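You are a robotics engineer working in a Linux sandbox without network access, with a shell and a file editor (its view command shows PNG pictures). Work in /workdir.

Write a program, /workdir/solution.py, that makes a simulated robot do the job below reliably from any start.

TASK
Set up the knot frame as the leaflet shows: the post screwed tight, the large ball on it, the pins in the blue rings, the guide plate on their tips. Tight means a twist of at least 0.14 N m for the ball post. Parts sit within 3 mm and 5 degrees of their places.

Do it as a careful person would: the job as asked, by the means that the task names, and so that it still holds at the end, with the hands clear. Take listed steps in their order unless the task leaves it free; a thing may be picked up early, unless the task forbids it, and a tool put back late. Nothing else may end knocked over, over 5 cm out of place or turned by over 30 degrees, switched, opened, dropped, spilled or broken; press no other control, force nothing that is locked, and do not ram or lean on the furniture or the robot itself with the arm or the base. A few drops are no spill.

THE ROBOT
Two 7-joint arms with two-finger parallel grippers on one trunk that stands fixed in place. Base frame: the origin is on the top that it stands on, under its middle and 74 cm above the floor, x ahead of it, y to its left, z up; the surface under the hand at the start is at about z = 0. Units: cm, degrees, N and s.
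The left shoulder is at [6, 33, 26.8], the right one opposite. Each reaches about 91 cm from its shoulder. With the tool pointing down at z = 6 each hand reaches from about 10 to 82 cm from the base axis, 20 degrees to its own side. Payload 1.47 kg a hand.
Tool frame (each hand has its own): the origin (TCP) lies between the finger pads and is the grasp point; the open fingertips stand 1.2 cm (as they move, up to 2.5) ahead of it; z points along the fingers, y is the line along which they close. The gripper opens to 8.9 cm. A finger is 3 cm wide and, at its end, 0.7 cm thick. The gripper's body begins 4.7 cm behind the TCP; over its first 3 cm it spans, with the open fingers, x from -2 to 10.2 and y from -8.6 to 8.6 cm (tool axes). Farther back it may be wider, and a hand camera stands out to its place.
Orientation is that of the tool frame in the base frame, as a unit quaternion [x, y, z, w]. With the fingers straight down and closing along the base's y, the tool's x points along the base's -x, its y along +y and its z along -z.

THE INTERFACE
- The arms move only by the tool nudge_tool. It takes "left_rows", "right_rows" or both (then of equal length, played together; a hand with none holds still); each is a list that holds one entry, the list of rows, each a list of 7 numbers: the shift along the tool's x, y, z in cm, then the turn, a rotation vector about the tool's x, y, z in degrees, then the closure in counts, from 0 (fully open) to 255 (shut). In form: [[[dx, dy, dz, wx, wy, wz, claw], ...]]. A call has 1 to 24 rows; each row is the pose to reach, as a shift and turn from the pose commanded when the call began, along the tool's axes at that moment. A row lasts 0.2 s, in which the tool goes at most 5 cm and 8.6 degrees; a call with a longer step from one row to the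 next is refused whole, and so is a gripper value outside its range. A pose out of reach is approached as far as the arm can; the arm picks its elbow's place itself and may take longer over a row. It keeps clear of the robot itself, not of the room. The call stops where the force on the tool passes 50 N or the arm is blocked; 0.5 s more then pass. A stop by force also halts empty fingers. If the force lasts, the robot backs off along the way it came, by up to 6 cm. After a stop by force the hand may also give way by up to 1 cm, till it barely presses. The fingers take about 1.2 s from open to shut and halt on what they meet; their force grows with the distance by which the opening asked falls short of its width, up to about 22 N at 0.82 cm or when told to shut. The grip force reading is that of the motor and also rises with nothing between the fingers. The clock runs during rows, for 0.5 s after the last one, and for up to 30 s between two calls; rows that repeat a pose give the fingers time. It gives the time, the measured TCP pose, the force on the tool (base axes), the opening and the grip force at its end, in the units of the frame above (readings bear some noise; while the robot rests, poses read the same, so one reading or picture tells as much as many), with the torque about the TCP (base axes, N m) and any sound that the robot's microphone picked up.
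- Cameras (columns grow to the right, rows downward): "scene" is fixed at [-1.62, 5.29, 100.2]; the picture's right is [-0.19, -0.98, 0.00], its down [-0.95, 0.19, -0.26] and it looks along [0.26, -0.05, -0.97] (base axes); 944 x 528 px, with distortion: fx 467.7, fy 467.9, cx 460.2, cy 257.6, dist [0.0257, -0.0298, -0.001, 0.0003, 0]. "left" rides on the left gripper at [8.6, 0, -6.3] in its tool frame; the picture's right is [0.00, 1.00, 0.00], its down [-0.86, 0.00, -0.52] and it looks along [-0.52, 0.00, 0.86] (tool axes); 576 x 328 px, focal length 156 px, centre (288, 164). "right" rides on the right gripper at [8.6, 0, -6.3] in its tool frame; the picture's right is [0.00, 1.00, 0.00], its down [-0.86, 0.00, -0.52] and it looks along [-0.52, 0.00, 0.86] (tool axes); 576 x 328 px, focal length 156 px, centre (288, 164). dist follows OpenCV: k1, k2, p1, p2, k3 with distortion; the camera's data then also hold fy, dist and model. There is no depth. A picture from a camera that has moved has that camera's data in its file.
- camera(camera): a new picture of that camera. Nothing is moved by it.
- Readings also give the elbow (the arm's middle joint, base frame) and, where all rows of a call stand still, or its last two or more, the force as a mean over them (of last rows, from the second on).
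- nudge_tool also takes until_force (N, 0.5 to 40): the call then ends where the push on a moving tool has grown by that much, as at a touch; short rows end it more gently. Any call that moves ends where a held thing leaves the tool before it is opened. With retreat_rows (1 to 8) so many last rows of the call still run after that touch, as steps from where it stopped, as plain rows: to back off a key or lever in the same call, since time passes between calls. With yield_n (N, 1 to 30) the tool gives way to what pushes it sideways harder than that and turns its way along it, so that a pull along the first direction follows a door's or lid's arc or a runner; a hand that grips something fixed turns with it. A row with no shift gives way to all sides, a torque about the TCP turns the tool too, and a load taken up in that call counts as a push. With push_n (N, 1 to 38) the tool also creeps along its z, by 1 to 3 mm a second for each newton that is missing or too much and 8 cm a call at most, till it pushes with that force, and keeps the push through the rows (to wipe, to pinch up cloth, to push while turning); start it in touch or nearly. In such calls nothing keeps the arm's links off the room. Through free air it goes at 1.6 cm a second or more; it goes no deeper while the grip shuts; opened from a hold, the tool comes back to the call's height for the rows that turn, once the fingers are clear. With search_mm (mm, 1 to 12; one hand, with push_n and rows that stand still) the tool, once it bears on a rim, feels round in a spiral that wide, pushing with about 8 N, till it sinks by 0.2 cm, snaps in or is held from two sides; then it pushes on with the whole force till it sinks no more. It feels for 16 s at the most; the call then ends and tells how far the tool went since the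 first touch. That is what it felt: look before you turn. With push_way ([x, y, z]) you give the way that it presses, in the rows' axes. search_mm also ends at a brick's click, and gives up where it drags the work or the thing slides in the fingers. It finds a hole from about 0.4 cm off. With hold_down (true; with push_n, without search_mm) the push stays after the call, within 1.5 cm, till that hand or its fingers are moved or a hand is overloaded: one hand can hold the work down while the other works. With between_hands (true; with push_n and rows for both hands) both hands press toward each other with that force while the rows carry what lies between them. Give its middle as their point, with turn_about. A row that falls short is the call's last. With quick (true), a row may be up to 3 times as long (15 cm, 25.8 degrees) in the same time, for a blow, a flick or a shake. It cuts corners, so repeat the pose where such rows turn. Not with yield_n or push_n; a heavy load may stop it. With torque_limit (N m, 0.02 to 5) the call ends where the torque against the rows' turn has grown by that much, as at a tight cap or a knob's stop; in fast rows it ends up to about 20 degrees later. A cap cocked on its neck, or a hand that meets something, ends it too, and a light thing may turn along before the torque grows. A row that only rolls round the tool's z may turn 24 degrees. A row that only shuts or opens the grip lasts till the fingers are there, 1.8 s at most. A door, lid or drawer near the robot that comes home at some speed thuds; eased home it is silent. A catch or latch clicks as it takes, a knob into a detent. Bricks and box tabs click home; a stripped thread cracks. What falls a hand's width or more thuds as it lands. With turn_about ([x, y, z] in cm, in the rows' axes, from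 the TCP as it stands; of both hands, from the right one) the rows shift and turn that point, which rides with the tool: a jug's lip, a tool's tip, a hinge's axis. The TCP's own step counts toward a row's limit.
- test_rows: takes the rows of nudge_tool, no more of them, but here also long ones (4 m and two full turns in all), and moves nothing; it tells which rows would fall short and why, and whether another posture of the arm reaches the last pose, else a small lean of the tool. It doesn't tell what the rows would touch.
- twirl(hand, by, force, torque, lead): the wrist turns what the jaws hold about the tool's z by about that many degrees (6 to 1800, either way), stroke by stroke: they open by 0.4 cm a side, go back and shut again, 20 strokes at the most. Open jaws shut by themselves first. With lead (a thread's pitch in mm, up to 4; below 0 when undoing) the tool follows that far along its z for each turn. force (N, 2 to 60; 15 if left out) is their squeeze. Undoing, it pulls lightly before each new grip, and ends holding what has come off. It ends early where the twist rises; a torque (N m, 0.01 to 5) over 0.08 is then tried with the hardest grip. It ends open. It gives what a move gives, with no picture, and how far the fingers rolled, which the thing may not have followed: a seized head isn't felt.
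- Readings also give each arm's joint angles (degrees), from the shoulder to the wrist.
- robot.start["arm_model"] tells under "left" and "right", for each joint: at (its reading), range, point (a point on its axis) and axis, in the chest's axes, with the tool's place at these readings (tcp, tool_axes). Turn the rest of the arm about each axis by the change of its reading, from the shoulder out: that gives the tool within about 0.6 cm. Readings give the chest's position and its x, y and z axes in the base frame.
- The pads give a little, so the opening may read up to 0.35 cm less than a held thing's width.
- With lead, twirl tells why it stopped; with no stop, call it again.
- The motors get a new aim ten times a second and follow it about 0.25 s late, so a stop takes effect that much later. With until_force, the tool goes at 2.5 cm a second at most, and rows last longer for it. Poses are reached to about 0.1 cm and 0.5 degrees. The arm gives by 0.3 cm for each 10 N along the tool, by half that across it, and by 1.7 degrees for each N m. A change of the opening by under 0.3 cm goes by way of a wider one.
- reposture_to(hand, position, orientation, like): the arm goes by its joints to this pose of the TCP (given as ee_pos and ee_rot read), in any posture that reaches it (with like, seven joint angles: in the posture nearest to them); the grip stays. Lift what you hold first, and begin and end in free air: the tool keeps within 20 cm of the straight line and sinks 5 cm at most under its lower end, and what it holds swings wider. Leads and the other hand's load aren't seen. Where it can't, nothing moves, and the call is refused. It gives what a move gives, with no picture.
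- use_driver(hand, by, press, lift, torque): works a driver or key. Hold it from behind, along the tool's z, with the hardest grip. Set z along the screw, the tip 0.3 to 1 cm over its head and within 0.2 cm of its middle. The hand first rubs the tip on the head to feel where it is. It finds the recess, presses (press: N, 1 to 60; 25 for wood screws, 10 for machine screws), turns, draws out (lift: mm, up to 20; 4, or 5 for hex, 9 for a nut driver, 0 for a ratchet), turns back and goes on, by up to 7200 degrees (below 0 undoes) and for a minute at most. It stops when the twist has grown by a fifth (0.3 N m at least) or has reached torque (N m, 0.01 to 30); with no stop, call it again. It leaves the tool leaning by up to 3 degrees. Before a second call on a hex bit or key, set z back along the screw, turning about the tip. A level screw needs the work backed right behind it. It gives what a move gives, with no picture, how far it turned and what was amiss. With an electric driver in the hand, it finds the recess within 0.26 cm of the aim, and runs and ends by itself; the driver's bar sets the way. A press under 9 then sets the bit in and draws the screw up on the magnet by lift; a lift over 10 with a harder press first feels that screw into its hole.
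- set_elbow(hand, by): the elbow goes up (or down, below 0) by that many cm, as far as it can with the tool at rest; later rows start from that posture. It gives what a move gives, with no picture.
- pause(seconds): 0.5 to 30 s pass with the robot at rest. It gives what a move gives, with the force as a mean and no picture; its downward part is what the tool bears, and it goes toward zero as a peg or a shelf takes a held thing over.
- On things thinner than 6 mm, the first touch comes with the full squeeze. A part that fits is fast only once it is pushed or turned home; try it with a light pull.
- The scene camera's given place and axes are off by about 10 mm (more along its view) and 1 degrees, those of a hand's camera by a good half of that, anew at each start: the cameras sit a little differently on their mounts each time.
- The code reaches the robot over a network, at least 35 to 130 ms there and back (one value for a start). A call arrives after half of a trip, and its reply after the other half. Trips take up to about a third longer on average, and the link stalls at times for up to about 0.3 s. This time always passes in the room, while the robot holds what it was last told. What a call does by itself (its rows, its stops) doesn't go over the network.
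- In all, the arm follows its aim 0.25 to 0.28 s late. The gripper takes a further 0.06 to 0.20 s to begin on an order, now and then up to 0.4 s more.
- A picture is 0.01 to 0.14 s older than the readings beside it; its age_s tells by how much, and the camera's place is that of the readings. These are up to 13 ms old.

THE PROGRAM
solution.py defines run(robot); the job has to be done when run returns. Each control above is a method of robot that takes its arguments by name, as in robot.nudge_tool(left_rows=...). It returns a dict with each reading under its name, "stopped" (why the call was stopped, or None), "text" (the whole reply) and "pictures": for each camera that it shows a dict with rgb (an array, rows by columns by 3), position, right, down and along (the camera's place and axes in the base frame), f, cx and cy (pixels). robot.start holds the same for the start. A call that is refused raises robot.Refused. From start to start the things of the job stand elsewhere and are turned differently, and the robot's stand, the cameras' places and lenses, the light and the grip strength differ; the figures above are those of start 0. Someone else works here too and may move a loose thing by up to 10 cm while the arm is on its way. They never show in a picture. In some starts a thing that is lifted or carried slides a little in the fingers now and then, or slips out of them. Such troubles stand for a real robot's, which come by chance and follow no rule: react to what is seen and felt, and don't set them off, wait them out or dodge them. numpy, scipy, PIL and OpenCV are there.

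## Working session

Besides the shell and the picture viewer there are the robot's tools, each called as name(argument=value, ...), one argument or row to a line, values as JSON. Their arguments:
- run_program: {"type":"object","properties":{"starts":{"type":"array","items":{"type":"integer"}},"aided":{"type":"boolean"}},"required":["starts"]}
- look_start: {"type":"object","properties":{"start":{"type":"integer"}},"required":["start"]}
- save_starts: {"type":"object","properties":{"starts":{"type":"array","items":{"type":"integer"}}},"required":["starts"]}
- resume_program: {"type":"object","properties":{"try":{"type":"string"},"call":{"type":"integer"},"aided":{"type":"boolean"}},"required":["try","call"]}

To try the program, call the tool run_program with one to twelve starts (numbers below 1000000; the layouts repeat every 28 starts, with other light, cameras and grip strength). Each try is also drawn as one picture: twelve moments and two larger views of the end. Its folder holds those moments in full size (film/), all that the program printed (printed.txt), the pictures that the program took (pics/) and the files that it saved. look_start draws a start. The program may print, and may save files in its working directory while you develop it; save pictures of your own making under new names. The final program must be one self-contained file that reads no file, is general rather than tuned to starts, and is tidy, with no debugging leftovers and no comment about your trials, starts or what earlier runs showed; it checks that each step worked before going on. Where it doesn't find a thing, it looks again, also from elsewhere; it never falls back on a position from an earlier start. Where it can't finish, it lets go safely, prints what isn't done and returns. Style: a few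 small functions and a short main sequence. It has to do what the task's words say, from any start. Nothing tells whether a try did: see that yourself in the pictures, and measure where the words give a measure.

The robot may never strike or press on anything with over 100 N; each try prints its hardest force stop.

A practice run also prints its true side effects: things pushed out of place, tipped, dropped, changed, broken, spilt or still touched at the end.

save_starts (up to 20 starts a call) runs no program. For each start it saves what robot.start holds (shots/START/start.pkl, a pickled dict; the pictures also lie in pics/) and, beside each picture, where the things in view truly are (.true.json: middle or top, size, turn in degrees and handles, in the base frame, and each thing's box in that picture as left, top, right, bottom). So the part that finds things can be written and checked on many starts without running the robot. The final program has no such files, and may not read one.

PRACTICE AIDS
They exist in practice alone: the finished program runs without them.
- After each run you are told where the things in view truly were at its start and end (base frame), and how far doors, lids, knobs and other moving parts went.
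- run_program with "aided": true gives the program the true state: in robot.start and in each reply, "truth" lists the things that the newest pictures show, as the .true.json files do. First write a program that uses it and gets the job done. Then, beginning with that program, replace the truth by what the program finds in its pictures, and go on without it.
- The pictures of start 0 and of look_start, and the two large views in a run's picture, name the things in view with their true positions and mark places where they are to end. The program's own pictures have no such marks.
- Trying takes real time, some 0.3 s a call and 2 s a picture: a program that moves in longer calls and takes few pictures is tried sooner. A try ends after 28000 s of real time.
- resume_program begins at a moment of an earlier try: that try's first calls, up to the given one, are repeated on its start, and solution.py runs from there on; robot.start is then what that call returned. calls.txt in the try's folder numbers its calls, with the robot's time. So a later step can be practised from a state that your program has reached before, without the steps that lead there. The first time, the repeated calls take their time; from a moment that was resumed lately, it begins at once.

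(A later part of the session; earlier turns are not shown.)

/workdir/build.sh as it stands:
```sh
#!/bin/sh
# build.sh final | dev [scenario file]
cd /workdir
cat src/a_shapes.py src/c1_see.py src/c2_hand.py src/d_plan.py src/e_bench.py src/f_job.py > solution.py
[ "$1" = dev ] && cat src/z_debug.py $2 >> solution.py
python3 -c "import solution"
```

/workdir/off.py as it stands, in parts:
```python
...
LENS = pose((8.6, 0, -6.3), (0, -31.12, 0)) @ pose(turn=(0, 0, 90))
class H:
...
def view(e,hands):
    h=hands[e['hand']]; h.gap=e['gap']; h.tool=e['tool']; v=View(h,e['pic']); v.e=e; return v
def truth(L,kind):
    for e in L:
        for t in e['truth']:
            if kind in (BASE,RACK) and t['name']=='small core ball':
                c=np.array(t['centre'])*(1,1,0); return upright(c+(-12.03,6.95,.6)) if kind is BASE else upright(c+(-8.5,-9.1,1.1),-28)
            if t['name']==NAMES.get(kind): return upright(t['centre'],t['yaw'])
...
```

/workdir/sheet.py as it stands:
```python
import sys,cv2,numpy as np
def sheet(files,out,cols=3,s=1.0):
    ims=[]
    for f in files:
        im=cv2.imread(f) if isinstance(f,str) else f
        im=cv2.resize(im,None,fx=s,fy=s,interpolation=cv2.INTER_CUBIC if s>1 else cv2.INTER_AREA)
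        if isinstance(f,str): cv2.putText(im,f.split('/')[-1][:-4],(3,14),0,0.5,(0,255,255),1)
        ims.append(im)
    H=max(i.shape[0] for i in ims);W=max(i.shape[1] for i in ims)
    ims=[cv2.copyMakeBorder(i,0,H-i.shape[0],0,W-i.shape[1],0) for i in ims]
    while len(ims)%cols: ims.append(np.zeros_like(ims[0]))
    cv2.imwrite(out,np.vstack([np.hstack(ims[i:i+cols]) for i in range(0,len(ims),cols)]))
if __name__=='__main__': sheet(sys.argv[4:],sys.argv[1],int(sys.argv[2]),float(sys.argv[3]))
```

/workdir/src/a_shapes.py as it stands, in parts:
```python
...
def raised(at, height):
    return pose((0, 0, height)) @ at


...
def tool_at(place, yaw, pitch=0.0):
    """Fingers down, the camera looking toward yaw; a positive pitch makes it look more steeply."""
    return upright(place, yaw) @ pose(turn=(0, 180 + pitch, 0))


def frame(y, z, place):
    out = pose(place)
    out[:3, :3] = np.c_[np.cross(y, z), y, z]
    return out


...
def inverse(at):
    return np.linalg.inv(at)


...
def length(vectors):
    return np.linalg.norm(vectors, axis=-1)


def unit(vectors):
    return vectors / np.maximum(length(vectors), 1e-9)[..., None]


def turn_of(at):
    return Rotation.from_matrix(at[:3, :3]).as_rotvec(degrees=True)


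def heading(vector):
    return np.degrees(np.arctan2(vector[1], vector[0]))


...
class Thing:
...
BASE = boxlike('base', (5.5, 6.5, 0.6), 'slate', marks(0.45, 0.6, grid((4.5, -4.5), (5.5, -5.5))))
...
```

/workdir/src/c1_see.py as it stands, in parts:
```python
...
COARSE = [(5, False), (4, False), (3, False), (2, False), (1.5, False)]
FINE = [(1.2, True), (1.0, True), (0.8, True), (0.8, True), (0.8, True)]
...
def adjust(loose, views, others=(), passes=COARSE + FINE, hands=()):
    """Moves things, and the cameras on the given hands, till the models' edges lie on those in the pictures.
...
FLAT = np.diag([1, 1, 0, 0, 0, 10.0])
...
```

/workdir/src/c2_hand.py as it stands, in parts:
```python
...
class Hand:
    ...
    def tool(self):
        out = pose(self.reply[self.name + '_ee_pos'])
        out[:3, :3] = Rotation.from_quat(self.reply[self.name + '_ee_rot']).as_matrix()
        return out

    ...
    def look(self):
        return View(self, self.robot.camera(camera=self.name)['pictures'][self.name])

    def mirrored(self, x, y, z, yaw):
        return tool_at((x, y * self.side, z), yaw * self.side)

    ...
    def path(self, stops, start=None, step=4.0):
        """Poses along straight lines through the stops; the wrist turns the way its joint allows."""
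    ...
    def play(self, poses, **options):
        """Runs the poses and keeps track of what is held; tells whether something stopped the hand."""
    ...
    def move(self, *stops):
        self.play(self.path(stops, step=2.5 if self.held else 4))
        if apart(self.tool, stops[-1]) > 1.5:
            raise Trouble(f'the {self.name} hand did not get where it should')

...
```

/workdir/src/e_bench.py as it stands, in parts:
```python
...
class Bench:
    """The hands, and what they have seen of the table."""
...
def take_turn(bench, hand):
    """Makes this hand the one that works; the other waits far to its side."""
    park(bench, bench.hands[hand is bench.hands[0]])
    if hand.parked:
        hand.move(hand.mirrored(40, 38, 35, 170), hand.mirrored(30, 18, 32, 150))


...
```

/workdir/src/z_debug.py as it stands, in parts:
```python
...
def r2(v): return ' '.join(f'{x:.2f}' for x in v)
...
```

```bash
cd /workdir && cut -c1-230 runs/014_start0/dbg.txt
```

```text
[76 v12]   locate pin block True [0.35, 0.82, 0.13, 0.82, 0.21, 0.82] 12.37 -6.27 1.25 tilt 0 err -0.13 -0.17 -0.05 yaw 0.1 1.4s
[76 v12]   locate ball post True [0.91, 0.91, 0.91] 21.55 -17.71 1.60 tilt 0 err -0.05 -0.11 0.00 0.5s
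[76 v12]   locate large ball True [0.77] 31.62 15.15 1.90 tilt 90 err 0.02 0.05 0.00 0.3s
[76 v12]   locate guide plate True [0.93, 0.93, 0.93] 10.69 10.81 0.50 tilt 0 err -0.11 0.01 0.00 yaw 0.5 0.6s
[76 v12] SURVEY -0.10 0.52 -1.46 -0.63 0.20 -0.31 | -0.43 -0.08 0.14 -0.15 -0.41 -0.37 |
       base 23.30 4.02 0.60 err 0.03 -0.03 0.00 yaw 0.1
       pin rack 26.82 -12.03 1.10 err 0.02 -0.03 0.00 yaw 0.3
       pin block 12.44 -6.20 1.25 err -0.06 -0.10 -0.05 yaw 0.2
       ball post 21.56 -17.61 1.60 err -0.04 -0.01 0.00
       large ball 31.58 15.10 1.90 err -0.02 0.00 0.00
       guide plate 10.76 10.78 0.50 err -0.04 -0.02 0.00 yaw 0.5
       pin 32.13 -14.82 6.15 err 0.03 -0.02 -0.05
       pin 28.59 -12.96 6.15 err -0.01 -0.06 -0.05
       pin 25.05 -11.10 6.15 err 0.05 -0.00 -0.05
       pin 21.51 -9.24 6.15 err 0.01 -0.04 -0.05
[76 v12] PICK pin block at 12.44 -6.20 1.25 right yaw 179 lean -0,-15 open 8.2 room 0.7 real 48
[91 v13]   confirm1 pin block 0.86 moved 0.08 err -0.02 -0.04 -0.05 yaw 0.3
[94 v14]   confirm1 pin block 0.88 moved 0.02 err -0.03 -0.03 -0.05 yaw 0.1
[98 v15]   confirm1 pin block 0.83 moved 0.07 err -0.10 -0.06 -0.05 yaw 0.1
[107 v16]   grip 0.58 change 0.07 -0.01 0.07 err -0.03 0.05 0.07 yaw -0.0
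[111 v17]   grip 0.78 change 0.04 -0.00 0.02 err 0.01 -0.04 0.08 yaw 0.2
[113 v17]   ease to 23.30 4.02 2.45 yaw -180 lean 0,-15
[120 v17]     stop 23.45 4.04 8.17 aim 23.52 4.03 4.14 F [0.7, -0.8, 0.6] gap 5.61 
[124 v17]     stop 23.72 4.03 8.15 aim 23.65 4.03 4.14 F [0.8, -0.8, 0.2] gap 5.61 
[133 v17]     stop 23.57 4.17 8.16 aim 23.59 4.14 4.14 F [-0.8, 0.8, 0.7] gap 5.61 
[142 v17]     stop 23.50 4.11 8.14 aim 23.46 4.14 4.14 F [-0.2, -0.7, 0.4] gap 5.61 
[150 v17]     stop 23.33 4.00 8.18 aim 23.39 4.03 4.14 F [-0.2, 0.1, -1.1] gap 5.61 
[159 v17]     stop 23.45 3.95 8.14 aim 23.46 3.91 4.14 F [1.4, -0.9, 0.2] gap 5.61 
[168 v17]     stop 23.52 3.93 8.13 aim 23.59 3.91 4.14 F [0.0, 0.5, 0.5] gap 5.61 
[178 v17]     stop 23.85 4.02 8.18 aim 23.77 4.03 4.14 F [0.2, 0.0, -0.1] gap 5.61 
[187 v17]     stop 23.72 4.12 8.16 aim 23.74 4.15 4.14 F [-0.9, -0.3, 0.3] gap 5.61 
[197 v17]     stop 23.74 4.27 8.17 aim 23.65 4.24 4.14 F [-1.1, 0.2, -0.4] gap 5.61 
[206 v17]     stop 23.55 4.28 8.17 aim 23.52 4.28 4.14 F [0.3, -0.5, 0.3] gap 5.61 
[215 v17]     stop 23.34 4.29 8.16 aim 23.40 4.24 4.14 F [0.0, -0.2, -0.9] gap 5.61 
[224 v17]     stop 23.30 4.22 8.14 aim 23.31 4.15 4.14 F [-0.5, 0.6, 1.1] gap 5.61 
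[234 v17]     stop 23.23 3.97 8.17 aim 23.27 4.03 4.14 F [0.2, 0.8, 0.9] gap 5.61 
[242 v17]     stop 23.35 3.87 8.14 aim 23.31 3.90 4.14 F [0.1, -0.3, 0.6] gap 5.61 
[246 v17]     stop 23.48 3.84 8.16 aim 23.40 3.81 4.14 F [0.3, 0.7, 0.4] gap 5.61 
[255 v17]     stop 23.51 3.78 8.15 aim 23.52 3.78 4.14 F [0.5, -0.2, 0.1] gap 5.61 
[264 v17]     stop 23.62 3.88 8.17 aim 23.65 3.81 4.14 F [1.3, -0.5, -0.8] gap 5.61 
[271 v17]     stop 23.72 3.94 8.18 aim 23.74 3.90 4.14 F [-0.2, 0.1, 0.0] gap 5.61 
[280 v17]     stop 23.92 4.08 8.15 aim 23.90 4.03 4.14 F [0.0, -0.5, -0.4] gap 5.61 
[290 v17]     stop 23.89 4.12 8.17 aim 23.88 4.16 4.14 F [0.3, -0.6, -0.7] gap 5.61 
[299 v17]     stop 23.85 4.27 8.17 aim 23.81 4.27 4.14 F [-0.2, 1.0, 0.0] gap 5.61 
[306 v17]     stop 23.68 4.42 8.17 aim 23.71 4.36 4.14 F [-0.2, 0.0, 0.1] gap 5.61 
[312 v17]     stop 23.57 4.45 8.15 aim 23.59 4.40 4.14 F [-0.2, 0.1, 0.7] gap 5.61 
[322 v17]     stop 23.45 4.39 8.15 aim 23.46 4.40 4.14 F [-0.5, -0.2, 0.7] gap 5.61 
[331 v17]     stop 23.33 4.33 8.15 aim 23.33 4.36 4.14 F [-0.2, -0.2, 0.1] gap 5.61 
[340 v17]     stop 23.23 4.13 8.16 aim 23.23 4.27 4.14 F [-0.2, -0.8, 0.0] gap 5.61 
[349 v17]     stop 23.17 4.22 8.14 aim 23.17 4.16 4.14 F [0.6, 0.5, 0.5] gap 5.61 
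[358 v17]     stop 23.10 4.00 8.14 aim 23.14 4.03 4.14 F [0.1, 0.5, 0.8] gap 5.61 
[368 v17]     stop 23.19 3.96 8.16 aim 23.17 3.90 4.14 F [-0.3, 0.6, 0.9] gap 5.61 
[376 v17]     stop 23.18 3.87 8.17 aim 23.23 3.78 4.14 F [0.5, -0.6, 0.1] gap 5.61 
[386 v17]     stop 23.42 3.72 8.16 aim 23.33 3.70 4.14 F [0.6, 0.2, 0.8] gap 5.61 
[395 v17]     stop 23.36 3.63 8.15 aim 23.46 3.65 4.14 F [-0.2, -0.3, 0.6] gap 5.61 
[401 v17]     stop 23.62 3.66 8.17 aim 23.59 3.65 4.14 F [0.1, -0.8, 0.1] gap 5.61 
[407 v17]     stop 23.70 3.70 8.15 aim 23.71 3.70 4.14 F [0.5, 0.1, 1.0] gap 5.61 
[412 v17]     stop 23.84 3.75 8.16 aim 23.81 3.78 4.14 F [-0.3, 0.3, 0.6] gap 5.61 
[421 v17]     stop 23.89 3.87 8.15 aim 23.88 3.90 4.14 F [0.7, -0.5, 0.9] gap 5.61 
Trouble: the pin block does not go in
[424 v18]   grip 0.78 change 0.03 -0.00 0.02 err 0.14 -0.07 0.12 yaw 0.2
[428 v19]   grip 0.68 change 0.01 -0.00 0.00 err 0.07 -0.09 0.03 yaw 0.2
[431 v19]   ease to 20.00 21.00 1.26 yaw 160 lean 0,-15
[441 v19]     stop 20.21 20.92 3.18 aim 20.18 20.95 2.93 F [0.2, -0.5, 0.6] gap 5.61 
[441 v19]   ends 0.02 -0.03 0.10
[450 v20]     unreachable right 1 20.52 22.90 22.00 -105 [ 0. -0.]
[450 v20]     unreachable right 1 20.52 22.90 26.00 -105 [ 0. -0.]
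[450 v20]     unreachable right 1 21.70 19.04 26.00 -107 [ 0. -0.]
[454 v21]     unreachable right 1 18.03 20.78 22.00 5 [ 0. -0.]
[454 v21]     unreachable right 1 18.03 20.78 26.00 5 [ 0. -0.]
[454 v21]     unreachable right 1 19.12 17.01 26.00 3 [0. 0.]
[459 v22]   locate pin block True [0.74, 0.74, 0.74, 0.32, 0.47, 0.43] 19.91 20.96 1.25 tilt 0 err 0.01 -0.04 -0.05 yaw 0.3 0.8s
[462 v22]     SHORT right 18.77 17.88 19.42 aim 17.92 20.77 8.50
Trouble: the right hand did not get where it should
[463 v22]     SHORT right 18.78 17.90 19.70 aim 18.77 17.90 24.42
[463 v22]     unreachable right 2 19.91 20.96 2.82 -110 [-0. -0.]
[463 v22]     unreachable right 2 19.91 20.96 2.82 160 [-0.  0.]
[463 v22] PICK pin block at 19.91 20.96 1.25 right yaw -20 lean 0,-0 open 8.2 room 2.6 real 398
[467 v23]   confirm1 pin block 0.87 moved 0.07 err 0.02 0.03 -0.05 yaw 0.0
[470 v24]   confirm1 pin block 0.89 moved 0.04 err 0.02 -0.02 -0.05 yaw -0.0
[474 v25]   confirm1 pin block 0.88 moved 0.07 err 0.09 0.01 -0.05 yaw 0.2
[480 v26]   grip 0.82 change -0.06 0.03 0.08 err 0.04 0.01 0.03 yaw 0.2
[484 v27]   grip 0.66 change 0.00 0.05 0.04 err 0.02 0.06 0.11 yaw 0.3
[486 v27]   ease to 23.30 4.02 2.45 yaw -90 lean 0,-0
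[494 v27]     stop 23.24 3.90 5.77 aim 23.29 3.91 3.74 F [0.5, 1.4, -0.6] gap 5.59 
[494 v27]   ends -0.05 -0.01 1.88
[516 v30]   confirm3 pin block 0.91 moved 0.06 err 0.01 -0.01 0.00 yaw 0.3
[529 v30] PICK ball post at 21.56 -17.61 1.60 left yaw 105 lean 0,0 open 4.8 room 1.0 real 441
[535 v31]   confirm1 ball post 0.88 moved 0.03 err -0.03 0.02 0.00
[539 v32]   confirm1 ball post 0.93 moved 0.01 err -0.04 0.02 0.00
[542 v33]   confirm1 ball post 0.93 moved 0.06 err -0.04 -0.04 0.00
[548 v34]   grip 0.91 change 0.00 0.03 0.06 err 0.02 -0.03 0.04
[554 v35]   grip 0.90 change -0.01 0.01 -0.04 err -0.01 -0.00 -0.01
[555 v35]   ease to 23.30 4.02 5.80 yaw 112 lean 0,-1
[563 v35]     stop 23.34 3.89 7.40 aim 23.33 3.93 7.19 F [0.7, 0.0, -0.4] gap 2.2 
[563 v35]   ends 0.01 -0.04 0.06
[585 v38]   confirm3 pin block 0.83 moved 0.05 err 0.01 -0.02 -0.05 yaw 0.5 tilt 1.4/0
[585 v38]   confirm3 ball post 0.95 moved 0.03 err -0.02 0.01 -0.02
[585 v38] PICK ball post at 23.28 4.01 5.78 left yaw 121 lean 0,-0 open 3.6 room 1.5 real 477
[592 v39]   confirm1 ball post 0.90 moved 0.03 err 0.00 0.02 -0.02
[596 v40]   confirm1 ball post 0.93 moved 0.03 err 0.02 0.01 -0.02
[599 v41]   confirm1 ball post 0.93 moved 0.04 err 0.02 -0.04 -0.02
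[663 v41]   twirl False None
[707 v41]   twirl True the twist at the wrist rose to the torque asked for
[729 v44]   confirm3 ball post 0.97 moved 0.47 err -0.01 0.01 0.01
[729 v44] PICK large ball at 31.58 15.10 1.90 left yaw -150 lean 0,30 open 6.4 room 2.5 real 569
[742 v45]   confirm1 large ball 0.88 moved 0.03 err -0.04 -0.02 0.00
[745 v46]   confirm1 large ball 0.91 moved 0.03 err -0.04 0.01 0.00
[748 v47]   confirm1 large ball 0.91 moved 0.04 err -0.04 -0.03 0.00
[758 v48]   grip 0.90 change 0.02 0.02 -0.04 err -0.04 -0.04 -0.07
[765 v49]   grip 0.67 change 0.00 0.01 -0.02 err -0.01 -0.02 -0.01
[766 v49]   ease to 23.30 4.02 8.60 yaw -128 lean 13,-59
[773 v49]     stop 24.53 5.10 9.45 aim 24.51 5.03 9.20 F [0.2, -0.1, 0.4] gap 3.75 
[773 v49]   ends 0.02 0.07 0.10
[794 v52]   confirm3 large ball 0.86 moved 0.02 err 0.01 0.01 -0.02
[794 v52] PICK pin at 21.51 -9.24 6.15 left yaw 150 lean 0,0 open 3.4 room 2.5 real 604
[803 v53]   confirm1 pin 0.34 moved 0.00 err 0.01 -0.04 -0.05
[815 v56]   grip 0.94 change 0.00 0.00 0.00 err 0.04 -0.05 -0.05
[819 v57]   grip 0.95 change 0.00 0.00 0.00 err 0.03 -0.00 -0.01
[823 v57]   ease to 21.29 5.96 8.15 yaw 133 lean 0,-0
[831 v57]   ends 0.02 0.03 -0.12
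[850 v60]   confirm3 large ball 0.86 moved 0.03 err -0.02 0.01 -0.03
[850 v60] PICK pin at 25.05 -11.10 6.15 left yaw 150 lean 0,0 open 3.4 room 2.5 real 637
[858 v61]   confirm1 pin 0.40 moved 0.00 err 0.05 -0.00 -0.05
[871 v64]   grip 0.94 change 0.00 0.00 0.00 err 0.03 -0.07 -0.04
[876 v65]   grip 0.88 change 0.00 0.00 0.00 err -0.03 -0.02 -0.01
[880 v65]   ease to 21.33 1.96 8.15 yaw 88 lean -0,0
[888 v65]   ends 0.04 0.06 -0.19
[908 v68]   confirm3 large ball 0.85 moved 0.02 err -0.01 0.00 -0.03
[908 v68] PICK pin at 28.59 -12.96 6.15 left yaw 150 lean 0,0 open 3.4 room 2.5 real 673
[914 v69]   confirm1 pin 0.41 moved 0.00 err -0.01 -0.06 -0.05
[926 v72]   grip 0.94 change 0.00 0.00 0.00 err 0.04 -0.09 1.12
[931 v73]   grip 0.92 change 0.00 0.00 0.00 err 0.06 -0.07 1.16
[934 v73]   ease to 25.29 6.00 8.15 yaw 178 lean 0,0
[947 v73]     stop 25.40 5.89 13.01 aim 25.30 6.00 12.88 F [0.3, 1.0, -0.1] gap 0.82 
[947 v73]   ends 0.11 -0.11 -0.02
[967 v76]   confirm3 large ball 0.82 moved 0.04 err 0.01 0.03 -0.01
[967 v76] PICK pin at 32.13 -14.82 6.15 left yaw 90 lean 0,0 open 3.4 room 3.0 real 715
[988 v80]   grip 0.74 change 0.00 0.00 0.00 err 0.04 -0.04 -0.01
[992 v81]   grip 0.93 change 0.00 0.00 0.00 err 0.02 -0.02 -0.03
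[996 v81]   ease to 25.33 2.00 8.15 yaw 88 lean 0,-0
[1007 v81]     stop 25.34 2.04 14.22 aim 25.33 2.03 12.94 F [0.1, 0.5, -0.4] gap 0.81 
[1016 v81]     stop 25.41 2.01 14.22 aim 25.46 2.03 12.94 F [0.4, -0.1, -0.6] gap 0.81 
[1025 v81]     stop 25.32 2.09 14.36 aim 25.39 2.14 12.94 F [0.0, 0.1, -0.5] gap 0.81 
[1034 v81]     stop 25.33 2.14 14.35 aim 25.26 2.14 12.94 F [0.2, -0.4, -0.1] gap 0.81 
[1039 v81]     stop 25.10 1.99 14.37 aim 25.20 2.03 12.94 F [-0.1, -0.1, 0.3] gap 0.81 
[1050 v81]   ends -0.02 -0.12 -0.06
[1072 v84]   confirm3 large ball 0.81 moved 0.02 err -0.01 0.01 -0.03
[1085 v84] PICK guide plate at 10.76 10.78 0.50 right yaw -157 lean -0,-0 open 8.0 room 2.5 real 796
[1090 v85]   confirm1 guide plate 0.91 moved 0.08 err 0.04 -0.04 0.00 yaw 0.5
[1094 v86]   confirm1 guide plate 0.91 moved 0.03 err 0.02 -0.07 0.00 yaw 0.3
[1097 v87]   confirm1 guide plate 0.92 moved 0.03 err 0.00 -0.05 0.00 yaw 0.4
[1106 v88]   grip 0.85 change 0.03 0.01 0.03 err 0.03 -0.05 0.00 yaw 0.4
[1110 v89]   grip 0.77 change 0.01 0.00 0.01 err -0.01 -0.07 0.03 yaw -0.4
[1112 v89]   ease to 23.31 3.98 11.70 yaw -180 lean -0,0
[1124 v89]     stop 23.27 3.97 13.53 aim 23.24 3.98 13.33 F [0.4, 0.1, 1.1] gap 5.36 
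[1124 v89]   ends 0.03 -0.02 0.05
[1144 v92]   confirm3 large ball 0.30 moved 0.10 err -0.00 -0.02 0.07
[1144 v92]   confirm3 guide plate 0.86 moved 0.03 err 0.02 -0.04 0.02 yaw 0.3
real 835
```

```bash
cd /workdir && for r in 011_start2 012_start23 012_start3; do echo $r; grep -v unreach runs/$r/dbg.txt | cut -c1-170 | head -9; done
cat > logs.py <<'E'
import pickle,glob,cv2,numpy as np,os
def load(n):
    "n: run number or 'NNN_startS'"
    d=glob.glob(f'/workdir/runs/{int(n):03d}_*' if str(n).isdigit() else f'/workdir/runs/{n}')[0]
    if os.path.exists(d+'/log.pkl'): L=pickle.load(open(d+'/log.pkl','rb'))
    else:
        L=[]; f=open(d+'/log.pkls','rb')
        while True:
            try: L.append(pickle.load(f))
            except Exception: break
    for i,e in enumerate(L):
        e['i']=i
        if 'png' in e['pic']: e['pic']['rgb']=cv2.imdecode(e['pic']['png'],1)
    return L
def bgr(e,label=None):
    im=e['pic']['rgb'][...,::-1].copy()
    cv2.putText(im,label or f"{e['i']} {e['hand']} {e['tag'][-40:]}",(3,14),0,.5,(0,255,255),1); return im
E
python3 - <<'E'
from logs import *
from sheet import sheet
L=load(14)
for i in (15,16,17,18,27,28): print(i,L[i]['tool'][:3,3],[t for t in L[i]['truth'] if t['name']=='pin block'])
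sheet([bgr(L[i])[60:300,170:410] for i in (3,16,17,18,27,28)],'v/a.png',3,2.5)
E
```

```text
011_start2
[54s real 39] pin block at [29.4   7.9   0.05] right yaw -114 pitch -0 open 8.2 room 3.0 plan 0.3s
     stop 78.6 right [23.5  -5.97  8.08] aim [23.3  -5.95  4.23] F [-1.2, -0.1, -0.8] gap 5.58 ['until_force']  4 (right hand): the force on the tool changed by as much a
     stop 84.9 right [23.29 -5.92  4.26] aim [23.5  -5.97  8.08] F [-1.0, -1.1, 1.7] gap 5.58 ['push_n']  3 (right hand): it sank and bears again, or is held from two sid
[88s real 70] ball post at [ 30.5 -15.8   0. ] right yaw -150 pitch 0 open 3.4 room 1.0 plan 0.5s
     stop 111.6 right [23.17 -5.89  8.57] aim [23.21 -5.9   7.78] F [-0.8, -0.8, 0.9] gap 2.2 ['until_force']  4 (right hand): the force on the tool changed by as much as
     stop 115.2 right [23.31 -5.98  7.79] aim [23.17 -5.89  8.57] F [-0.7, 0.6, 1.3] gap 2.2 ['push_n']  3 (right hand): it sank and bears again, or is held from two side
[240s real 204] large ball at [28.3 17.4  0. ] left yaw 105 pitch -0 open 6.4 room 2.8 plan 6.4s
[268s real 224] pin at [ 21.5  -19.18   0.4 ] left yaw 150 pitch 0 open 3.4 room 2.4 plan 0.3s
[295s real 246] pin at [ 25.03 -21.06   0.4 ] left yaw 150 pitch 0 open 3.4 room 2.4 plan 0.2s
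012_start23
[77s real 37] large ball at [18.6 -6.1  1.2] left yaw 135 pitch 0 open 6.4 room 0.9 plan 6.3s
[105s real 55] pin block at [  5.6  -17.7    0.05] left yaw 12 pitch 0 open 8.2 room 1.5 plan 0.3s
SLID pin block [-0.06  0.01  0.3 ] t 132.2
[156s real 98] ball post at [ 17.  -28.2   0. ] right yaw -165 pitch -15 open 4.8 room 2.7 plan 15.6s
     stop 182.3 right [18.46 -0.69  7.79] aim [18.43 -0.6   7.78] F [-0.1, 1.1, 0.4] gap 2.14 ['until_force']  7 (right hand): the force on the tool changed by as much as
[314s real 253] large ball at [32.9 18.   0. ] left yaw 135 pitch 0 open 6.4 room 3.0 plan 5.9s
     stop 337.7 left [18.4  -1.02 10.05] aim [18.32 -0.98  9.99] F [-0.5, -0.2, 0.3] gap 3.77 ['until_force']  5 (left hand): the force on the tool changed by as much as 
[341s real 273] pin at [ 16.5  -14.18   0.4 ] left yaw 150 pitch 0 open 3.4 room 2.4 plan 0.4s
[367s real 292] pin at [ 20.03 -16.06   0.4 ] left yaw 150 pitch 0 open 3.4 room 2.4 plan 0.4s
012_start3
[67s real 34] pin block at [37.2  19.8   0.05] left yaw -178 pitch -0 open 8.2 room 3.0 plan 6.0s
     stop 88.6 left [28.33  3.98  4.7 ] aim [28.31  3.98  4.23] F [-0.8, 0.1, -0.6] gap 5.6 ['until_force']  15 (left hand): the force on the tool changed by as much as w
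[91s real 50] ball post at [30.4 14.8  0. ] left yaw 90 pitch 0 open 4.8 room 2.7 plan 0.4s
     stop 112.1 left [28.33  4.04  7.78] aim [28.3   4.03  7.78] F [0.3, -2.0, -1.3] gap 2.15 ['until_force']  7 (left hand): the force on the tool changed by as much as 
[246s real 193] large ball at [15.5 29.5  0. ] right yaw 165 pitch -15 open 6.4 room 1.7 plan 9.0s
     stop 270.5 right [28.5   3.97 10.03] aim [28.59  3.93  9.96] F [-0.7, -0.4, -0.4] gap 3.76 ['until_force']  6 (right hand): the force on the tool changed by as much 
[274s real 220] pin at [26.5  -9.18  0.4 ] right yaw 165 pitch 0 open 3.4 room 2.1 plan 0.4s
[300s real 243] pin at [ 30.03 -11.06   0.4 ] right yaw 165 pitch 0 open 3.4 room 2.1 plan 0.4s
     stop 328.7 right [26.24  6.08 14.46] aim [26.2   6.08 13.2 ] F [-0.5, 0.3, -0.3] gap 0.8 ['until_force']  4 (right hand): the force on the tool changed by as much as
15 [12.73 -6.15  5.03] [{'name': 'pin block', 'centre': [12.5, -6.2, 3.1], 'size': [5.6, 5.6, 2.5], 'yaw': 179.0, 'tilt': 0, 'foot_top_z': [1.9, 4.4]}]
16 [23.73  3.87 10.72] [{'name': 'pin block', 'centre': [23.5, 3.9, 8.8], 'size': [5.6, 5.6, 2.5], 'yaw': -180.0, 'tilt': 0, 'foot_top_z': [7.5, 10.1]}]
17 [23.93  3.84 10.44] [{'name': 'pin block', 'centre': [23.6, 3.9, 8.5], 'size': [5.6, 5.6, 2.5], 'yaw': -180.0, 'tilt': 0, 'foot_top_z': [7.3, 9.8]}]
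18 [20.16 20.95  5.55] [{'name': 'pin block', 'centre': [19.9, 21.1, 3.7], 'size': [5.6, 5.6, 2.5], 'yaw': 160.0, 'tilt': 1, 'foot_top_z': [2.4, 4.9]}]
27 [21.4   4.18  7.92] [{'name': 'pin block', 'centre': [23.3, 4.0, 2.5], 'size': [5.6, 5.6, 2.5], 'yaw': 90.0, 'tilt': 0, 'foot_top_z': [1.2, 3.7]}]
28 [24.2   5.79  8.16] [{'name': 'pin block', 'centre': [23.3, 4.0, 2.5], 'size': [5.6, 5.6, 2.5], 'yaw': 90.0, 'tilt': 0, 'foot_top_z': [1.2, 3.7]}]
```

View /workdir/v/a.png

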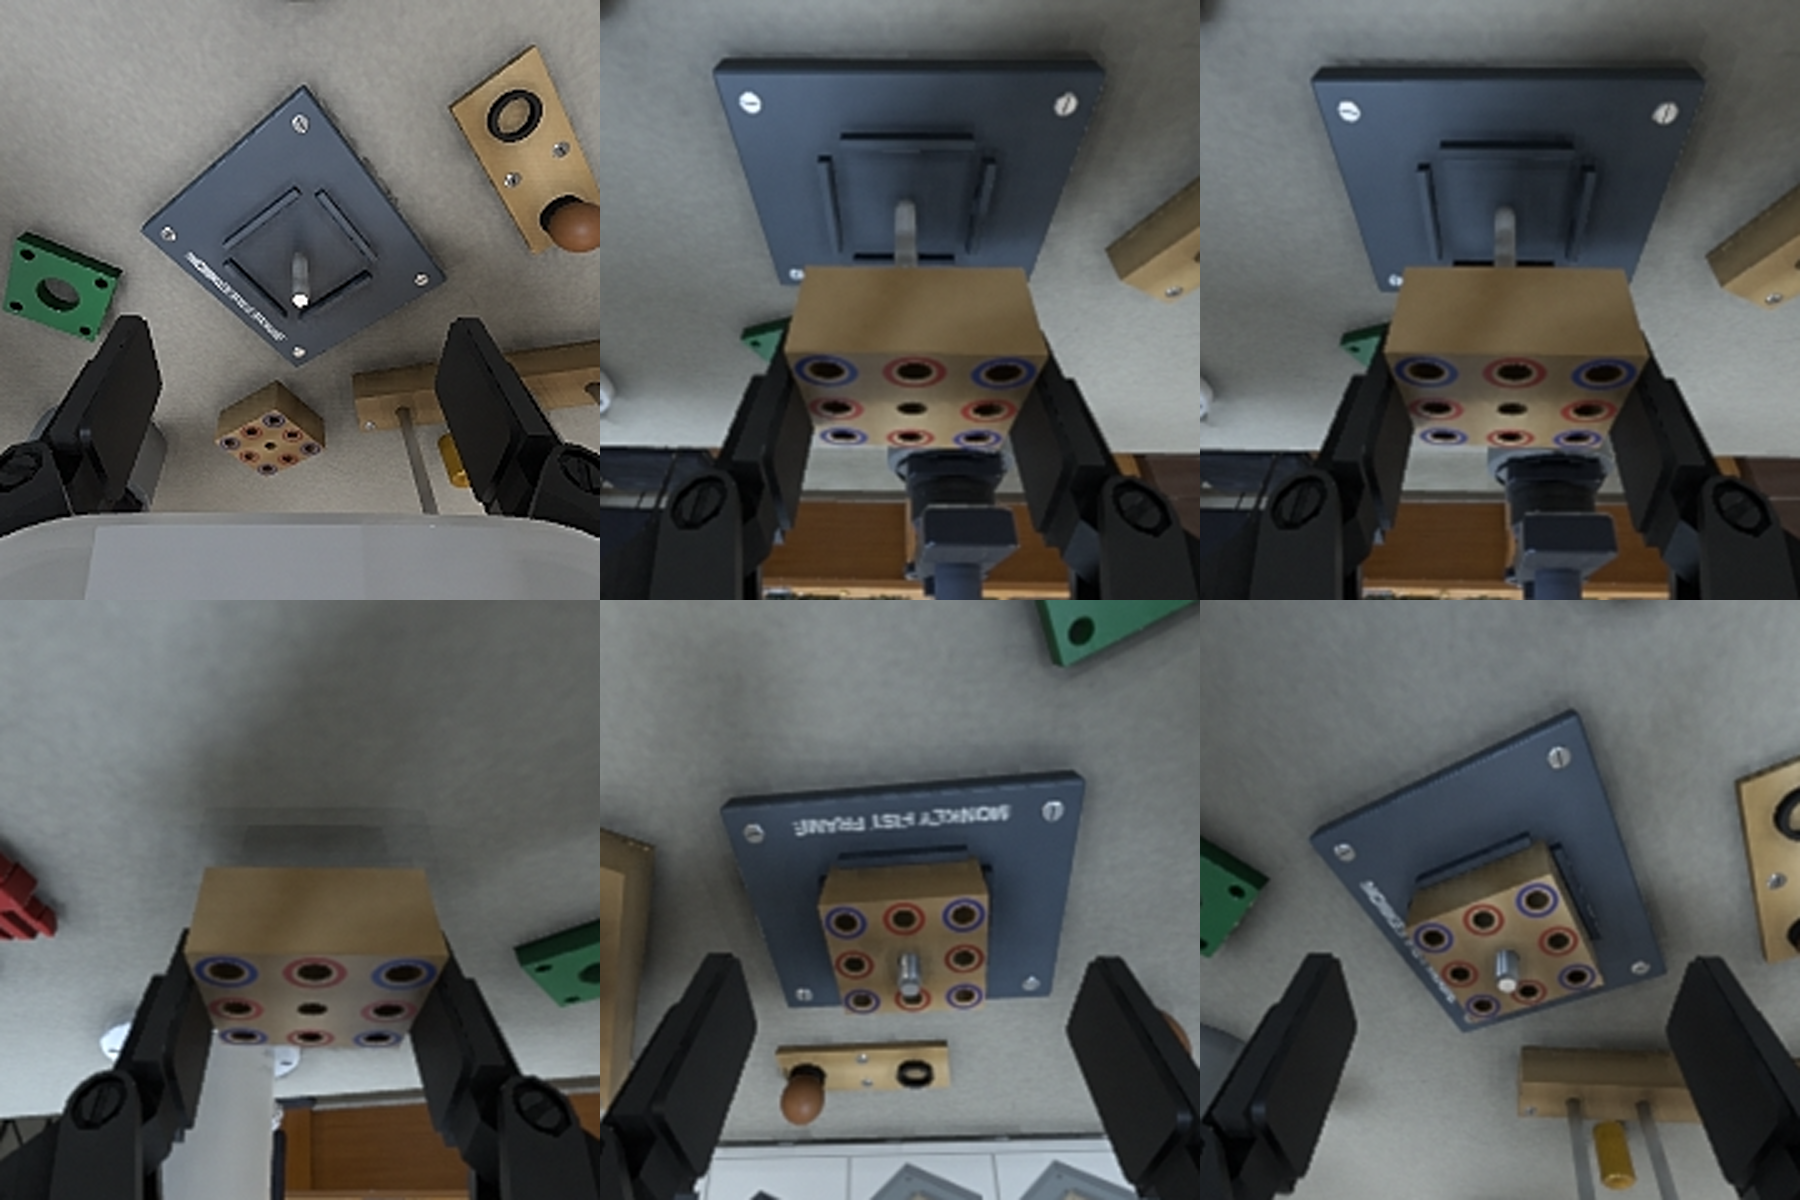

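```bash
cd /workdir && mkdir -p scen && cat > scen/small.py <<'E'
def scenario(robot):
    b=Bench(robot)
    for hand in sorted(b.hands, key=lambda h: h.side * h.tool[1, 3]):
        hand.move(raised(hand.tool, max(0, 33 - hand.tool[2, 3])), hand.mirrored(40, 36, 35, 40))
    h=b.hands[1]; take_turn(b,h)
    def raw(d,n=3,**o):
        d=h.tool[:3,:3].T@np.array(d,float)
        h.reply=robot.nudge_tool(right_rows=[[[*map(float,d*min(1,(i+1)/max(1,n-2))),0,0,0,0] for i in range(n)]],**o)
    for g in (tool_at((23.5,4,16),180,-15),tool_at((23.5,4,16),-90)):
        h.move(raised(g,10),g); print('goal',g[:3,3])
        def show(t): print(t,r2((h.tool-g)[:3,3]),'|',r2(turn_of(h.tool@inverse(g))),h.reply['right_elbow'])
        show('arrive')
        for i in range(3): raw((0,0,0)); show('zero')
        for i in range(6): raw((.05,0,0)); show('+x.05')
        for i in range(6): raw((-.05,0,0)); show('-x.05')
        for i in range(4): raw((0,.05,0)); show('+y.05')
        for i in range(4): raw((0,-.05,0)); show('-y.05')
        for i in range(3):
            raw((0,0,-.4),5); show('down'); raw((0,0,.4),5); show('up')
        for i in range(4): raw((0,0,-.4),5,until_force=4); show('downF')
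        for i in range(2): raw((0,0,.8),5,until_force=4); show('upF')
E
./build.sh dev scen/small.py
```

```text
(no output)
```

run_program(
  starts=[0],
  aided=true,
)

```text
start 0: the program ran to its end; ended at 122 s after 77 calls; force stops 0; side effects: none; picture: runs/015_start0/film.png
truly, at the start (base frame, cm): pin block middle [12.5, -6.1, 1.3], turned 179.0 degrees; large core ball middle [31.6, 15.1, 1.9], turned 17.0 degrees; frame pin middle [21.5, -9.2, 6.2], turned 90.0 degrees; frame pin middle [25.0, -11.1, 6.2], turned 90.0 degrees; frame pin middle [28.6, -12.9, 6.2], turned 90.0 degrees; frame pin middle [32.1, -14.8, 6.2], turned 90.0 degrees; guide plate middle [10.8, 10.8, 0.5], turned 112.0 degrees; ball post middle [21.6, -17.6, 1.6], turned -79.0 degrees; knot frame leaflet middle [53.9, -1.8, 13.3], turned -90.0 degrees; small core ball middle [35.3, -2.9, 2.1], turned 90.0 degrees; spindle cap middle [38.8, 34.0, 0.9], turned -90.0 degrees; thumb nut middle [32.8, 35.0, 0.8], turned -90.0 degrees; red buckle tongue middle [22.9, 32.2, 0.7], turned -10.0 degrees; short post middle [32.1, 43.7, 3.1], turned 96.0 degrees; green bobbin middle [40.3, 48.5, 2.2], turned 90.0 degrees
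truly, at the end (base frame, cm): pin block middle [12.5, -6.1, 1.3], turned 179.0 degrees; large core ball middle [31.6, 15.1, 1.9], turned 17.0 degrees; frame pin middle [21.5, -9.2, 6.2], turned 90.0 degrees; frame pin middle [25.0, -11.1, 6.2], turned 90.0 degrees; frame pin middle [28.6, -12.9, 6.2], turned 90.0 degrees; frame pin middle [32.1, -14.8, 6.2], turned 90.0 degrees; guide plate middle [10.8, 10.8, 0.5], turned 112.0 degrees; ball post middle [21.6, -17.6, 1.6], turned -79.0 degrees; small core ball middle [35.3, -2.9, 2.1], turned 90.0 degrees; knot frame leaflet middle [53.9, -1.8, 13.3], turned -90.0 degrees; red buckle tongue middle [22.9, 32.2, 0.7], turned -10.0 degrees; bobbin spindle middle [39.8, 62.6, 4.2], turned 90.0 degrees; long post middle [32.0, 78.5, 3.1], turned -95.0 degrees; cuff loom bed middle [25.4, 60.0, 2.1], turned -90.0 degrees; thumb nut middle [32.8, 35.0, 0.8], turned -90.0 degrees; orange bobbin middle [40.3, 71.5, 2.2], turned 90.0 degrees
```

```bash
cd /workdir && cut -c1-75 runs/015_start0/dbg.txt
```

```text
goal [23.5  4.  16. ]
arrive 0.03 -0.06 0.01 | -0.14 0.17 -0.21 [8.3, -28.64, 56.48]
zero 0.03 -0.06 0.02 | -0.14 0.17 -0.21 [8.3, -28.64, 56.48]
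zero 0.03 -0.06 0.02 | -0.14 0.17 -0.21 [8.3, -28.64, 56.48]
zero 0.03 -0.06 0.02 | -0.14 0.17 -0.21 [8.3, -28.64, 56.48]
+x.05 0.13 0.00 0.01 | -0.14 0.17 -0.21 [8.21, -28.89, 55.94]
+x.05 0.19 -0.03 0.02 | -0.14 0.17 -0.21 [8.81, -28.73, 56.24]
+x.05 0.19 -0.03 0.02 | -0.14 0.17 -0.21 [8.81, -28.73, 56.24]
+x.05 0.30 0.05 0.01 | -0.14 0.17 -0.21 [8.75, -28.68, 55.78]
+x.05 0.30 0.05 0.02 | -0.14 0.17 -0.21 [8.75, -28.68, 55.78]
+x.05 0.35 0.10 0.01 | -0.14 0.17 -0.21 [8.75, -28.68, 55.78]
-x.05 0.35 0.10 0.01 | -0.14 0.17 -0.21 [8.75, -28.68, 55.78]
-x.05 0.36 0.11 0.12 | -0.14 0.17 -0.21 [8.75, -28.68, 55.78]
-x.05 0.25 0.13 0.10 | -0.14 0.17 -0.21 [8.45, -28.91, 55.97]
-x.05 0.23 0.05 0.11 | -0.14 0.17 -0.21 [8.45, -28.91, 55.97]
-x.05 0.13 0.06 -0.02 | -0.14 0.17 -0.21 [8.45, -28.91, 55.97]
-x.05 0.13 0.06 -0.01 | -0.14 0.17 -0.21 [8.45, -28.91, 55.97]
+y.05 0.13 0.06 -0.01 | -0.14 0.17 -0.21 [8.45, -28.91, 55.97]
+y.05 0.13 0.06 -0.01 | -0.14 0.17 -0.21 [8.45, -28.91, 55.97]
+y.05 0.07 0.18 0.10 | -0.14 0.17 -0.21 [8.45, -28.91, 55.97]
+y.05 0.07 0.27 0.10 | -0.14 0.17 -0.21 [8.48, -28.66, 56.29]
-y.05 0.07 0.27 0.10 | -0.14 0.17 -0.21 [8.48, -28.66, 56.29]
-y.05 0.05 0.16 0.10 | -0.14 0.17 -0.21 [8.64, -28.65, 56.3]
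-y.05 0.05 0.17 0.10 | -0.14 0.17 -0.21 [8.64, -28.65, 56.3]
-y.05 0.06 0.05 0.07 | -0.14 0.17 -0.21 [8.46, -28.77, 56.47]
down 0.02 0.05 -0.38 | -0.14 0.17 -0.21 [8.78, -28.59, 56.28]
up 0.10 0.03 0.01 | -0.14 0.17 -0.21 [8.34, -28.6, 56.07]
down 0.10 0.05 -0.28 | -0.14 0.17 -0.21 [8.83, -28.55, 56.13]
up 0.08 0.04 -0.01 | -0.14 0.17 -0.21 [8.41, -28.42, 56.48]
down 0.07 0.04 -0.30 | -0.14 0.17 -0.21 [8.33, -28.82, 55.83]
up 0.08 0.09 0.09 | -0.14 0.17 -0.21 [8.57, -28.76, 56.46]
downF 0.04 0.06 -0.35 | -0.14 0.17 -0.21 [8.62, -28.61, 56.19]
downF 0.07 0.08 -0.77 | -0.14 0.17 -0.21 [8.78, -28.65, 56.13]
downF 0.00 0.03 -1.19 | -0.14 0.17 -0.21 [8.83, -28.16, 56.22]
downF 0.12 0.02 -1.56 | -0.14 0.17 -0.21 [9.06, -28.34, 55.74]
upF 0.10 0.07 -0.79 | -0.14 0.17 -0.21 [8.83, -28.3, 56.17]
upF 0.05 0.12 -0.03 | -0.14 0.17 -0.21 [8.58, -28.67, 56.06]
goal [23.5  4.  16. ]
arrive 0.00 -0.11 0.00 | 0.00 -0.32 -0.00 [6.04, -30.74, 56.43]
zero 0.00 -0.11 0.00 | 0.00 -0.32 -0.00 [6.04, -30.74, 56.43]
zero 0.00 -0.11 0.01 | 0.00 -0.32 -0.00 [6.04, -30.74, 56.43]
zero 0.00 -0.11 0.00 | 0.00 -0.32 -0.00 [6.04, -30.74, 56.43]
+x.05 0.00 -0.11 0.00 | 0.00 -0.32 -0.00 [6.04, -30.74, 56.43]
+x.05 0.12 -0.02 -0.04 | 0.00 -0.32 -0.00 [6.25, -30.55, 56.4]
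+x.05 0.12 -0.02 -0.04 | 0.00 -0.32 -0.00 [6.25, -30.55, 56.4]
+x.05 0.21 -0.05 0.09 | 0.00 -0.32 -0.00 [6.25, -30.55, 56.4]
+x.05 0.21 -0.05 0.08 | 0.00 -0.32 -0.00 [6.25, -30.55, 56.4]
+x.05 0.21 -0.05 0.08 | 0.00 -0.32 -0.00 [6.25, -30.55, 56.4]
-x.05 0.21 -0.05 0.08 | 0.00 -0.32 -0.00 [6.25, -30.55, 56.4]
-x.05 0.23 -0.04 -0.04 | 0.00 -0.32 -0.00 [6.25, -30.55, 56.4]
-x.05 0.12 -0.01 -0.03 | 0.00 -0.32 0.08 [6.25, -30.55, 56.4]
-x.05 0.09 -0.10 -0.01 | 0.00 -0.32 -0.00 [6.1, -31.22, 56.41]
-x.05 0.09 -0.10 -0.01 | 0.00 -0.32 -0.00 [6.1, -31.22, 56.41]
-x.05 -0.01 -0.11 0.08 | 0.00 -0.32 -0.00 [6.04, -30.79, 56.4]
+y.05 -0.01 -0.11 0.07 | 0.00 -0.32 -0.00 [6.04, -30.79, 56.4]
+y.05 -0.08 0.03 0.08 | 0.00 -0.32 -0.00 [6.29, -30.87, 56.58]
+y.05 -0.06 0.13 0.06 | 0.00 -0.32 -0.00 [6.05, -30.94, 56.33]
+y.05 -0.06 0.12 0.06 | 0.00 -0.32 -0.00 [6.05, -30.94, 56.33]
-y.05 0.04 0.06 0.04 | 0.00 -0.32 -0.00 [6.27, -30.83, 56.31]
-y.05 0.01 -0.01 0.06 | 0.00 -0.32 -0.00 [5.99, -30.9, 56.44]
-y.05 0.01 -0.01 0.06 | 0.00 -0.32 -0.00 [5.99, -30.9, 56.44]
-y.05 0.01 -0.11 0.04 | 0.00 -0.32 -0.00 [5.76, -30.9, 56.41]
down 0.03 -0.01 -0.26 | 0.00 -0.32 -0.00 [6.11, -30.67, 56.73]
up 0.01 -0.02 0.06 | 0.00 -0.32 -0.00 [5.78, -31.2, 56.81]
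down -0.08 -0.01 -0.29 | 0.00 -0.32 -0.00 [5.92, -30.57, 56.59]
up 0.04 -0.04 0.15 | 0.00 -0.32 -0.00 [6.13, -30.88, 56.34]
down 0.03 -0.14 -0.33 | 0.00 -0.32 -0.00 [6.09, -30.95, 56.52]
up 0.04 -0.08 0.03 | 0.00 -0.32 -0.00 [5.99, -30.9, 56.21]
downF -0.05 -0.09 -0.30 | 0.00 -0.32 -0.00 [6.09, -30.83, 56.43]
downF -0.04 -0.09 -0.74 | 0.00 -0.32 -0.00 [6.16, -30.45, 56.55]
downF -0.03 -0.05 -1.14 | 0.00 -0.32 -0.00 [6.23, -30.4, 56.47]
downF -0.04 -0.04 -1.59 | 0.00 -0.32 -0.00 [6.57, -30.44, 56.32]
upF -0.04 -0.07 -0.83 | 0.00 -0.32 -0.00 [6.05, -30.36, 56.18]
upF 0.04 -0.03 0.03 | 0.00 -0.32 -0.00 [5.96, -30.62, 56.41]
real 56
```

```bash
cd /workdir && cat > scen/dead.py <<'E'
def scenario(robot):
    b=Bench(robot)
    for h in b.hands: h.cmd=h.tool
    def rows(s,poses):
        rows, turn = [], np.zeros(3)
        for relative in inverse(s.cmd) @ np.array(poses):
            new = turn_of(relative)
            turn = min(new, new - 360 * unit(new), key=lambda t: length(t - turn)) if length(new) > 1 else new
            rows.append([*map(float, relative[:3, 3]), *map(float, turn), s.claw])
        s.cmd=poses[-1]
        return {s.name + '_rows': [rows]}
    Hand.rows=rows
    for hand in sorted(b.hands, key=lambda h: h.side * h.tool[1, 3]):
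        hand.move(raised(hand.tool, max(0, 33 - hand.tool[2, 3])), hand.mirrored(40, 36, 35, 40))
    rng=np.random.default_rng(0); out=[]
    for h in b.hands:
        take_turn(b,h)
        for i in range(22):
            p=np.array((23.3,4.0,10))+rng.uniform(-1,1,3)*(2,2,2.5)
            g=tool_at(p,heading(p-h.shoulder)+(70,70,120,120,180,180,180,240,240,290,290)[i//2]+rng.uniform(-10,10),rng.choice([0,0,15,-15]))
            h.move(*([raised(g,15)] if i==0 else []),g)
            if i%2: h.play([g]*3)
            h.look(); out.append(h.cmd)
            print(h.name,r2((h.tool-g)[:3,3]),'|',r2(turn_of(h.tool@inverse(g))))
        h.move(raised(g,22))
    pickle.dump(out,open('cmd.pkl','wb'))
E
./build.sh dev scen/dead.py
```

```text
(no output)
```

run_program(
  starts=[0],
  aided=true,
)

```text
start 0: the program ran to its end; ended at 173 s after 119 calls; force stops 0; side effects: none; picture: runs/016_start0/film.png
truly, at the start (base frame, cm): pin block middle [12.5, -6.1, 1.3], turned 179.0 degrees; large core ball middle [31.6, 15.1, 1.9], turned 17.0 degrees; frame pin middle [21.5, -9.2, 6.2], turned 90.0 degrees; frame pin middle [25.0, -11.1, 6.2], turned 90.0 degrees; frame pin middle [28.6, -12.9, 6.2], turned 90.0 degrees; frame pin middle [32.1, -14.8, 6.2], turned 90.0 degrees; guide plate middle [10.8, 10.8, 0.5], turned 112.0 degrees; ball post middle [21.6, -17.6, 1.6], turned -79.0 degrees; knot frame leaflet middle [53.9, -1.8, 13.3], turned -90.0 degrees; small core ball middle [35.3, -2.9, 2.1], turned 90.0 degrees; spindle cap middle [38.8, 34.0, 0.9], turned -90.0 degrees; thumb nut middle [32.8, 35.0, 0.8], turned -90.0 degrees; red buckle tongue middle [22.9, 32.2, 0.7], turned -10.0 degrees; short post middle [32.1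, 43.7, 3.1], turned 96.0 degrees; green bobbin middle [40.3, 48.5, 2.2], turned 90.0 degrees
truly, at the end (base frame, cm): pin block middle [12.5, -6.1, 1.3], turned 179.0 degrees; large core ball middle [31.6, 15.1, 1.9], turned 17.0 degrees; frame pin middle [21.5, -9.2, 6.2], turned 90.0 degrees; frame pin middle [25.0, -11.1, 6.2], turned 90.0 degrees; frame pin middle [28.6, -12.9, 6.2], turned 90.0 degrees; frame pin middle [32.1, -14.8, 6.2], turned 90.0 degrees; guide plate middle [10.8, 10.8, 0.5], turned 112.0 degrees; ball post middle [21.6, -17.6, 1.6], turned -79.0 degrees; small core ball middle [35.3, -2.9, 2.1], turned 90.0 degrees; bobbin spindle middle [39.8, 62.6, 4.2], turned 90.0 degrees; long post middle [32.0, 78.5, 3.1], turned -95.0 degrees; cuff loom bed middle [25.4, 60.0, 2.1], turned -90.0 degrees; orange bobbin middle [40.3, 71.5, 2.2], turned 90.0 degrees; knot frame leaflet middle [53.9, -1.8, 13.3], turned -90.0 degrees; bobbin spindle middle [39.8, 57.4, 4.2], turned 90.0 degrees; red buckle tongue middle [22.9, 32.2, 0.7], turned -10.0 degrees
```

```bash
cd /workdir && cat > t9.py <<'E'
from off import *
import pickle
L=load(16); C=pickle.load(open('runs/016_start0/cmd.pkl','rb'))
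for n in ('left','right'):
    E=np.array([np.r_[(e['tool']-c)[:3,3],turn_of(e['tool']@inverse(c))] for e,c in zip(L,C) if e['hand']==n]); print(n,'reading-cmd mean',E.mean(0),'sd',E.std(0))
for mode in ('reading','cmd','picture'):
    hands={n:H(n) for n in('left','right')}; V=[view(e,hands) for e in L]
    for v,c in zip(V,C):
        p=v.e['pic']
        v.given={'reading':v.e['tool']@LENS,'cmd':c@LENS,'picture':frame(p['down'],p['along'],p['position'])}[mode]
    T={k:Thing(k,truth(L,k)) for k in(BASE,)}; F=list(T.values())
    adjust({T[BASE]:FLAT},V,F,[(8,False),(6,False)]+COARSE+FINE+FINE,list(hands.values()))
    R=[]
    for v in V:
        t=Thing(BASE,T[BASE].at); adjust({t:np.diag([1,1,1,0,0,10.])},[v],[],FINE+FINE); R.append(np.r_[(t.at-T[BASE].at)[:3,3],heading(t.at[:3,0])-heading(T[BASE].at[:3,0])])
    R=np.array(R); np.set_printoptions(precision=3); print(mode,T[BASE].at[:3,3],[h.mount for h in hands.values()],'sd',R[:22].std(0),R[22:].std(0),'waited',R[1::2].std(0))
E
python3 t9.py
```

```text
left reading-cmd mean [-0.   -0.02  0.02 -0.01  0.01  0.06] sd [0.05 0.05 0.07 0.11 0.13 0.12]
right reading-cmd mean [-0.01 -0.04 -0.02  0.02  0.01 -0.01] sd [0.06 0.07 0.04 0.11 0.12 0.12]
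reading [23.291  4.013  0.6  ] [array([-0.165,  0.587, -1.529, -0.48 ,  0.3  , -0.38 ]), array([-0.357, -0.088,  0.024, -0.218, -0.483, -0.477])] sd [0.031 0.027 0.035 0.127] [0.03  0.025 0.021 0.06 ] waited [0.032 0.026 0.034 0.103]
cmd [23.288  4.05   0.6  ] [array([-0.185,  0.62 , -1.562, -0.452,  0.382, -0.554]), array([-0.319, -0.092,  0.017, -0.198, -0.57 , -0.475])] sd [0.057 0.05  0.082 0.145] [0.056 0.084 0.038 0.138] waited [0.062 0.044 0.062 0.136]
picture [23.266  4.025  0.6  ] [array([-0.113,  0.649, -1.61 , -0.451,  0.202, -0.505]), array([-0.365, -0.117,  0.102, -0.292, -0.406, -0.54 ])] sd [0.032 0.039 0.04  0.11 ] [0.035 0.033 0.023 0.054] waited [0.036 0.071 0.044 0.085]
```

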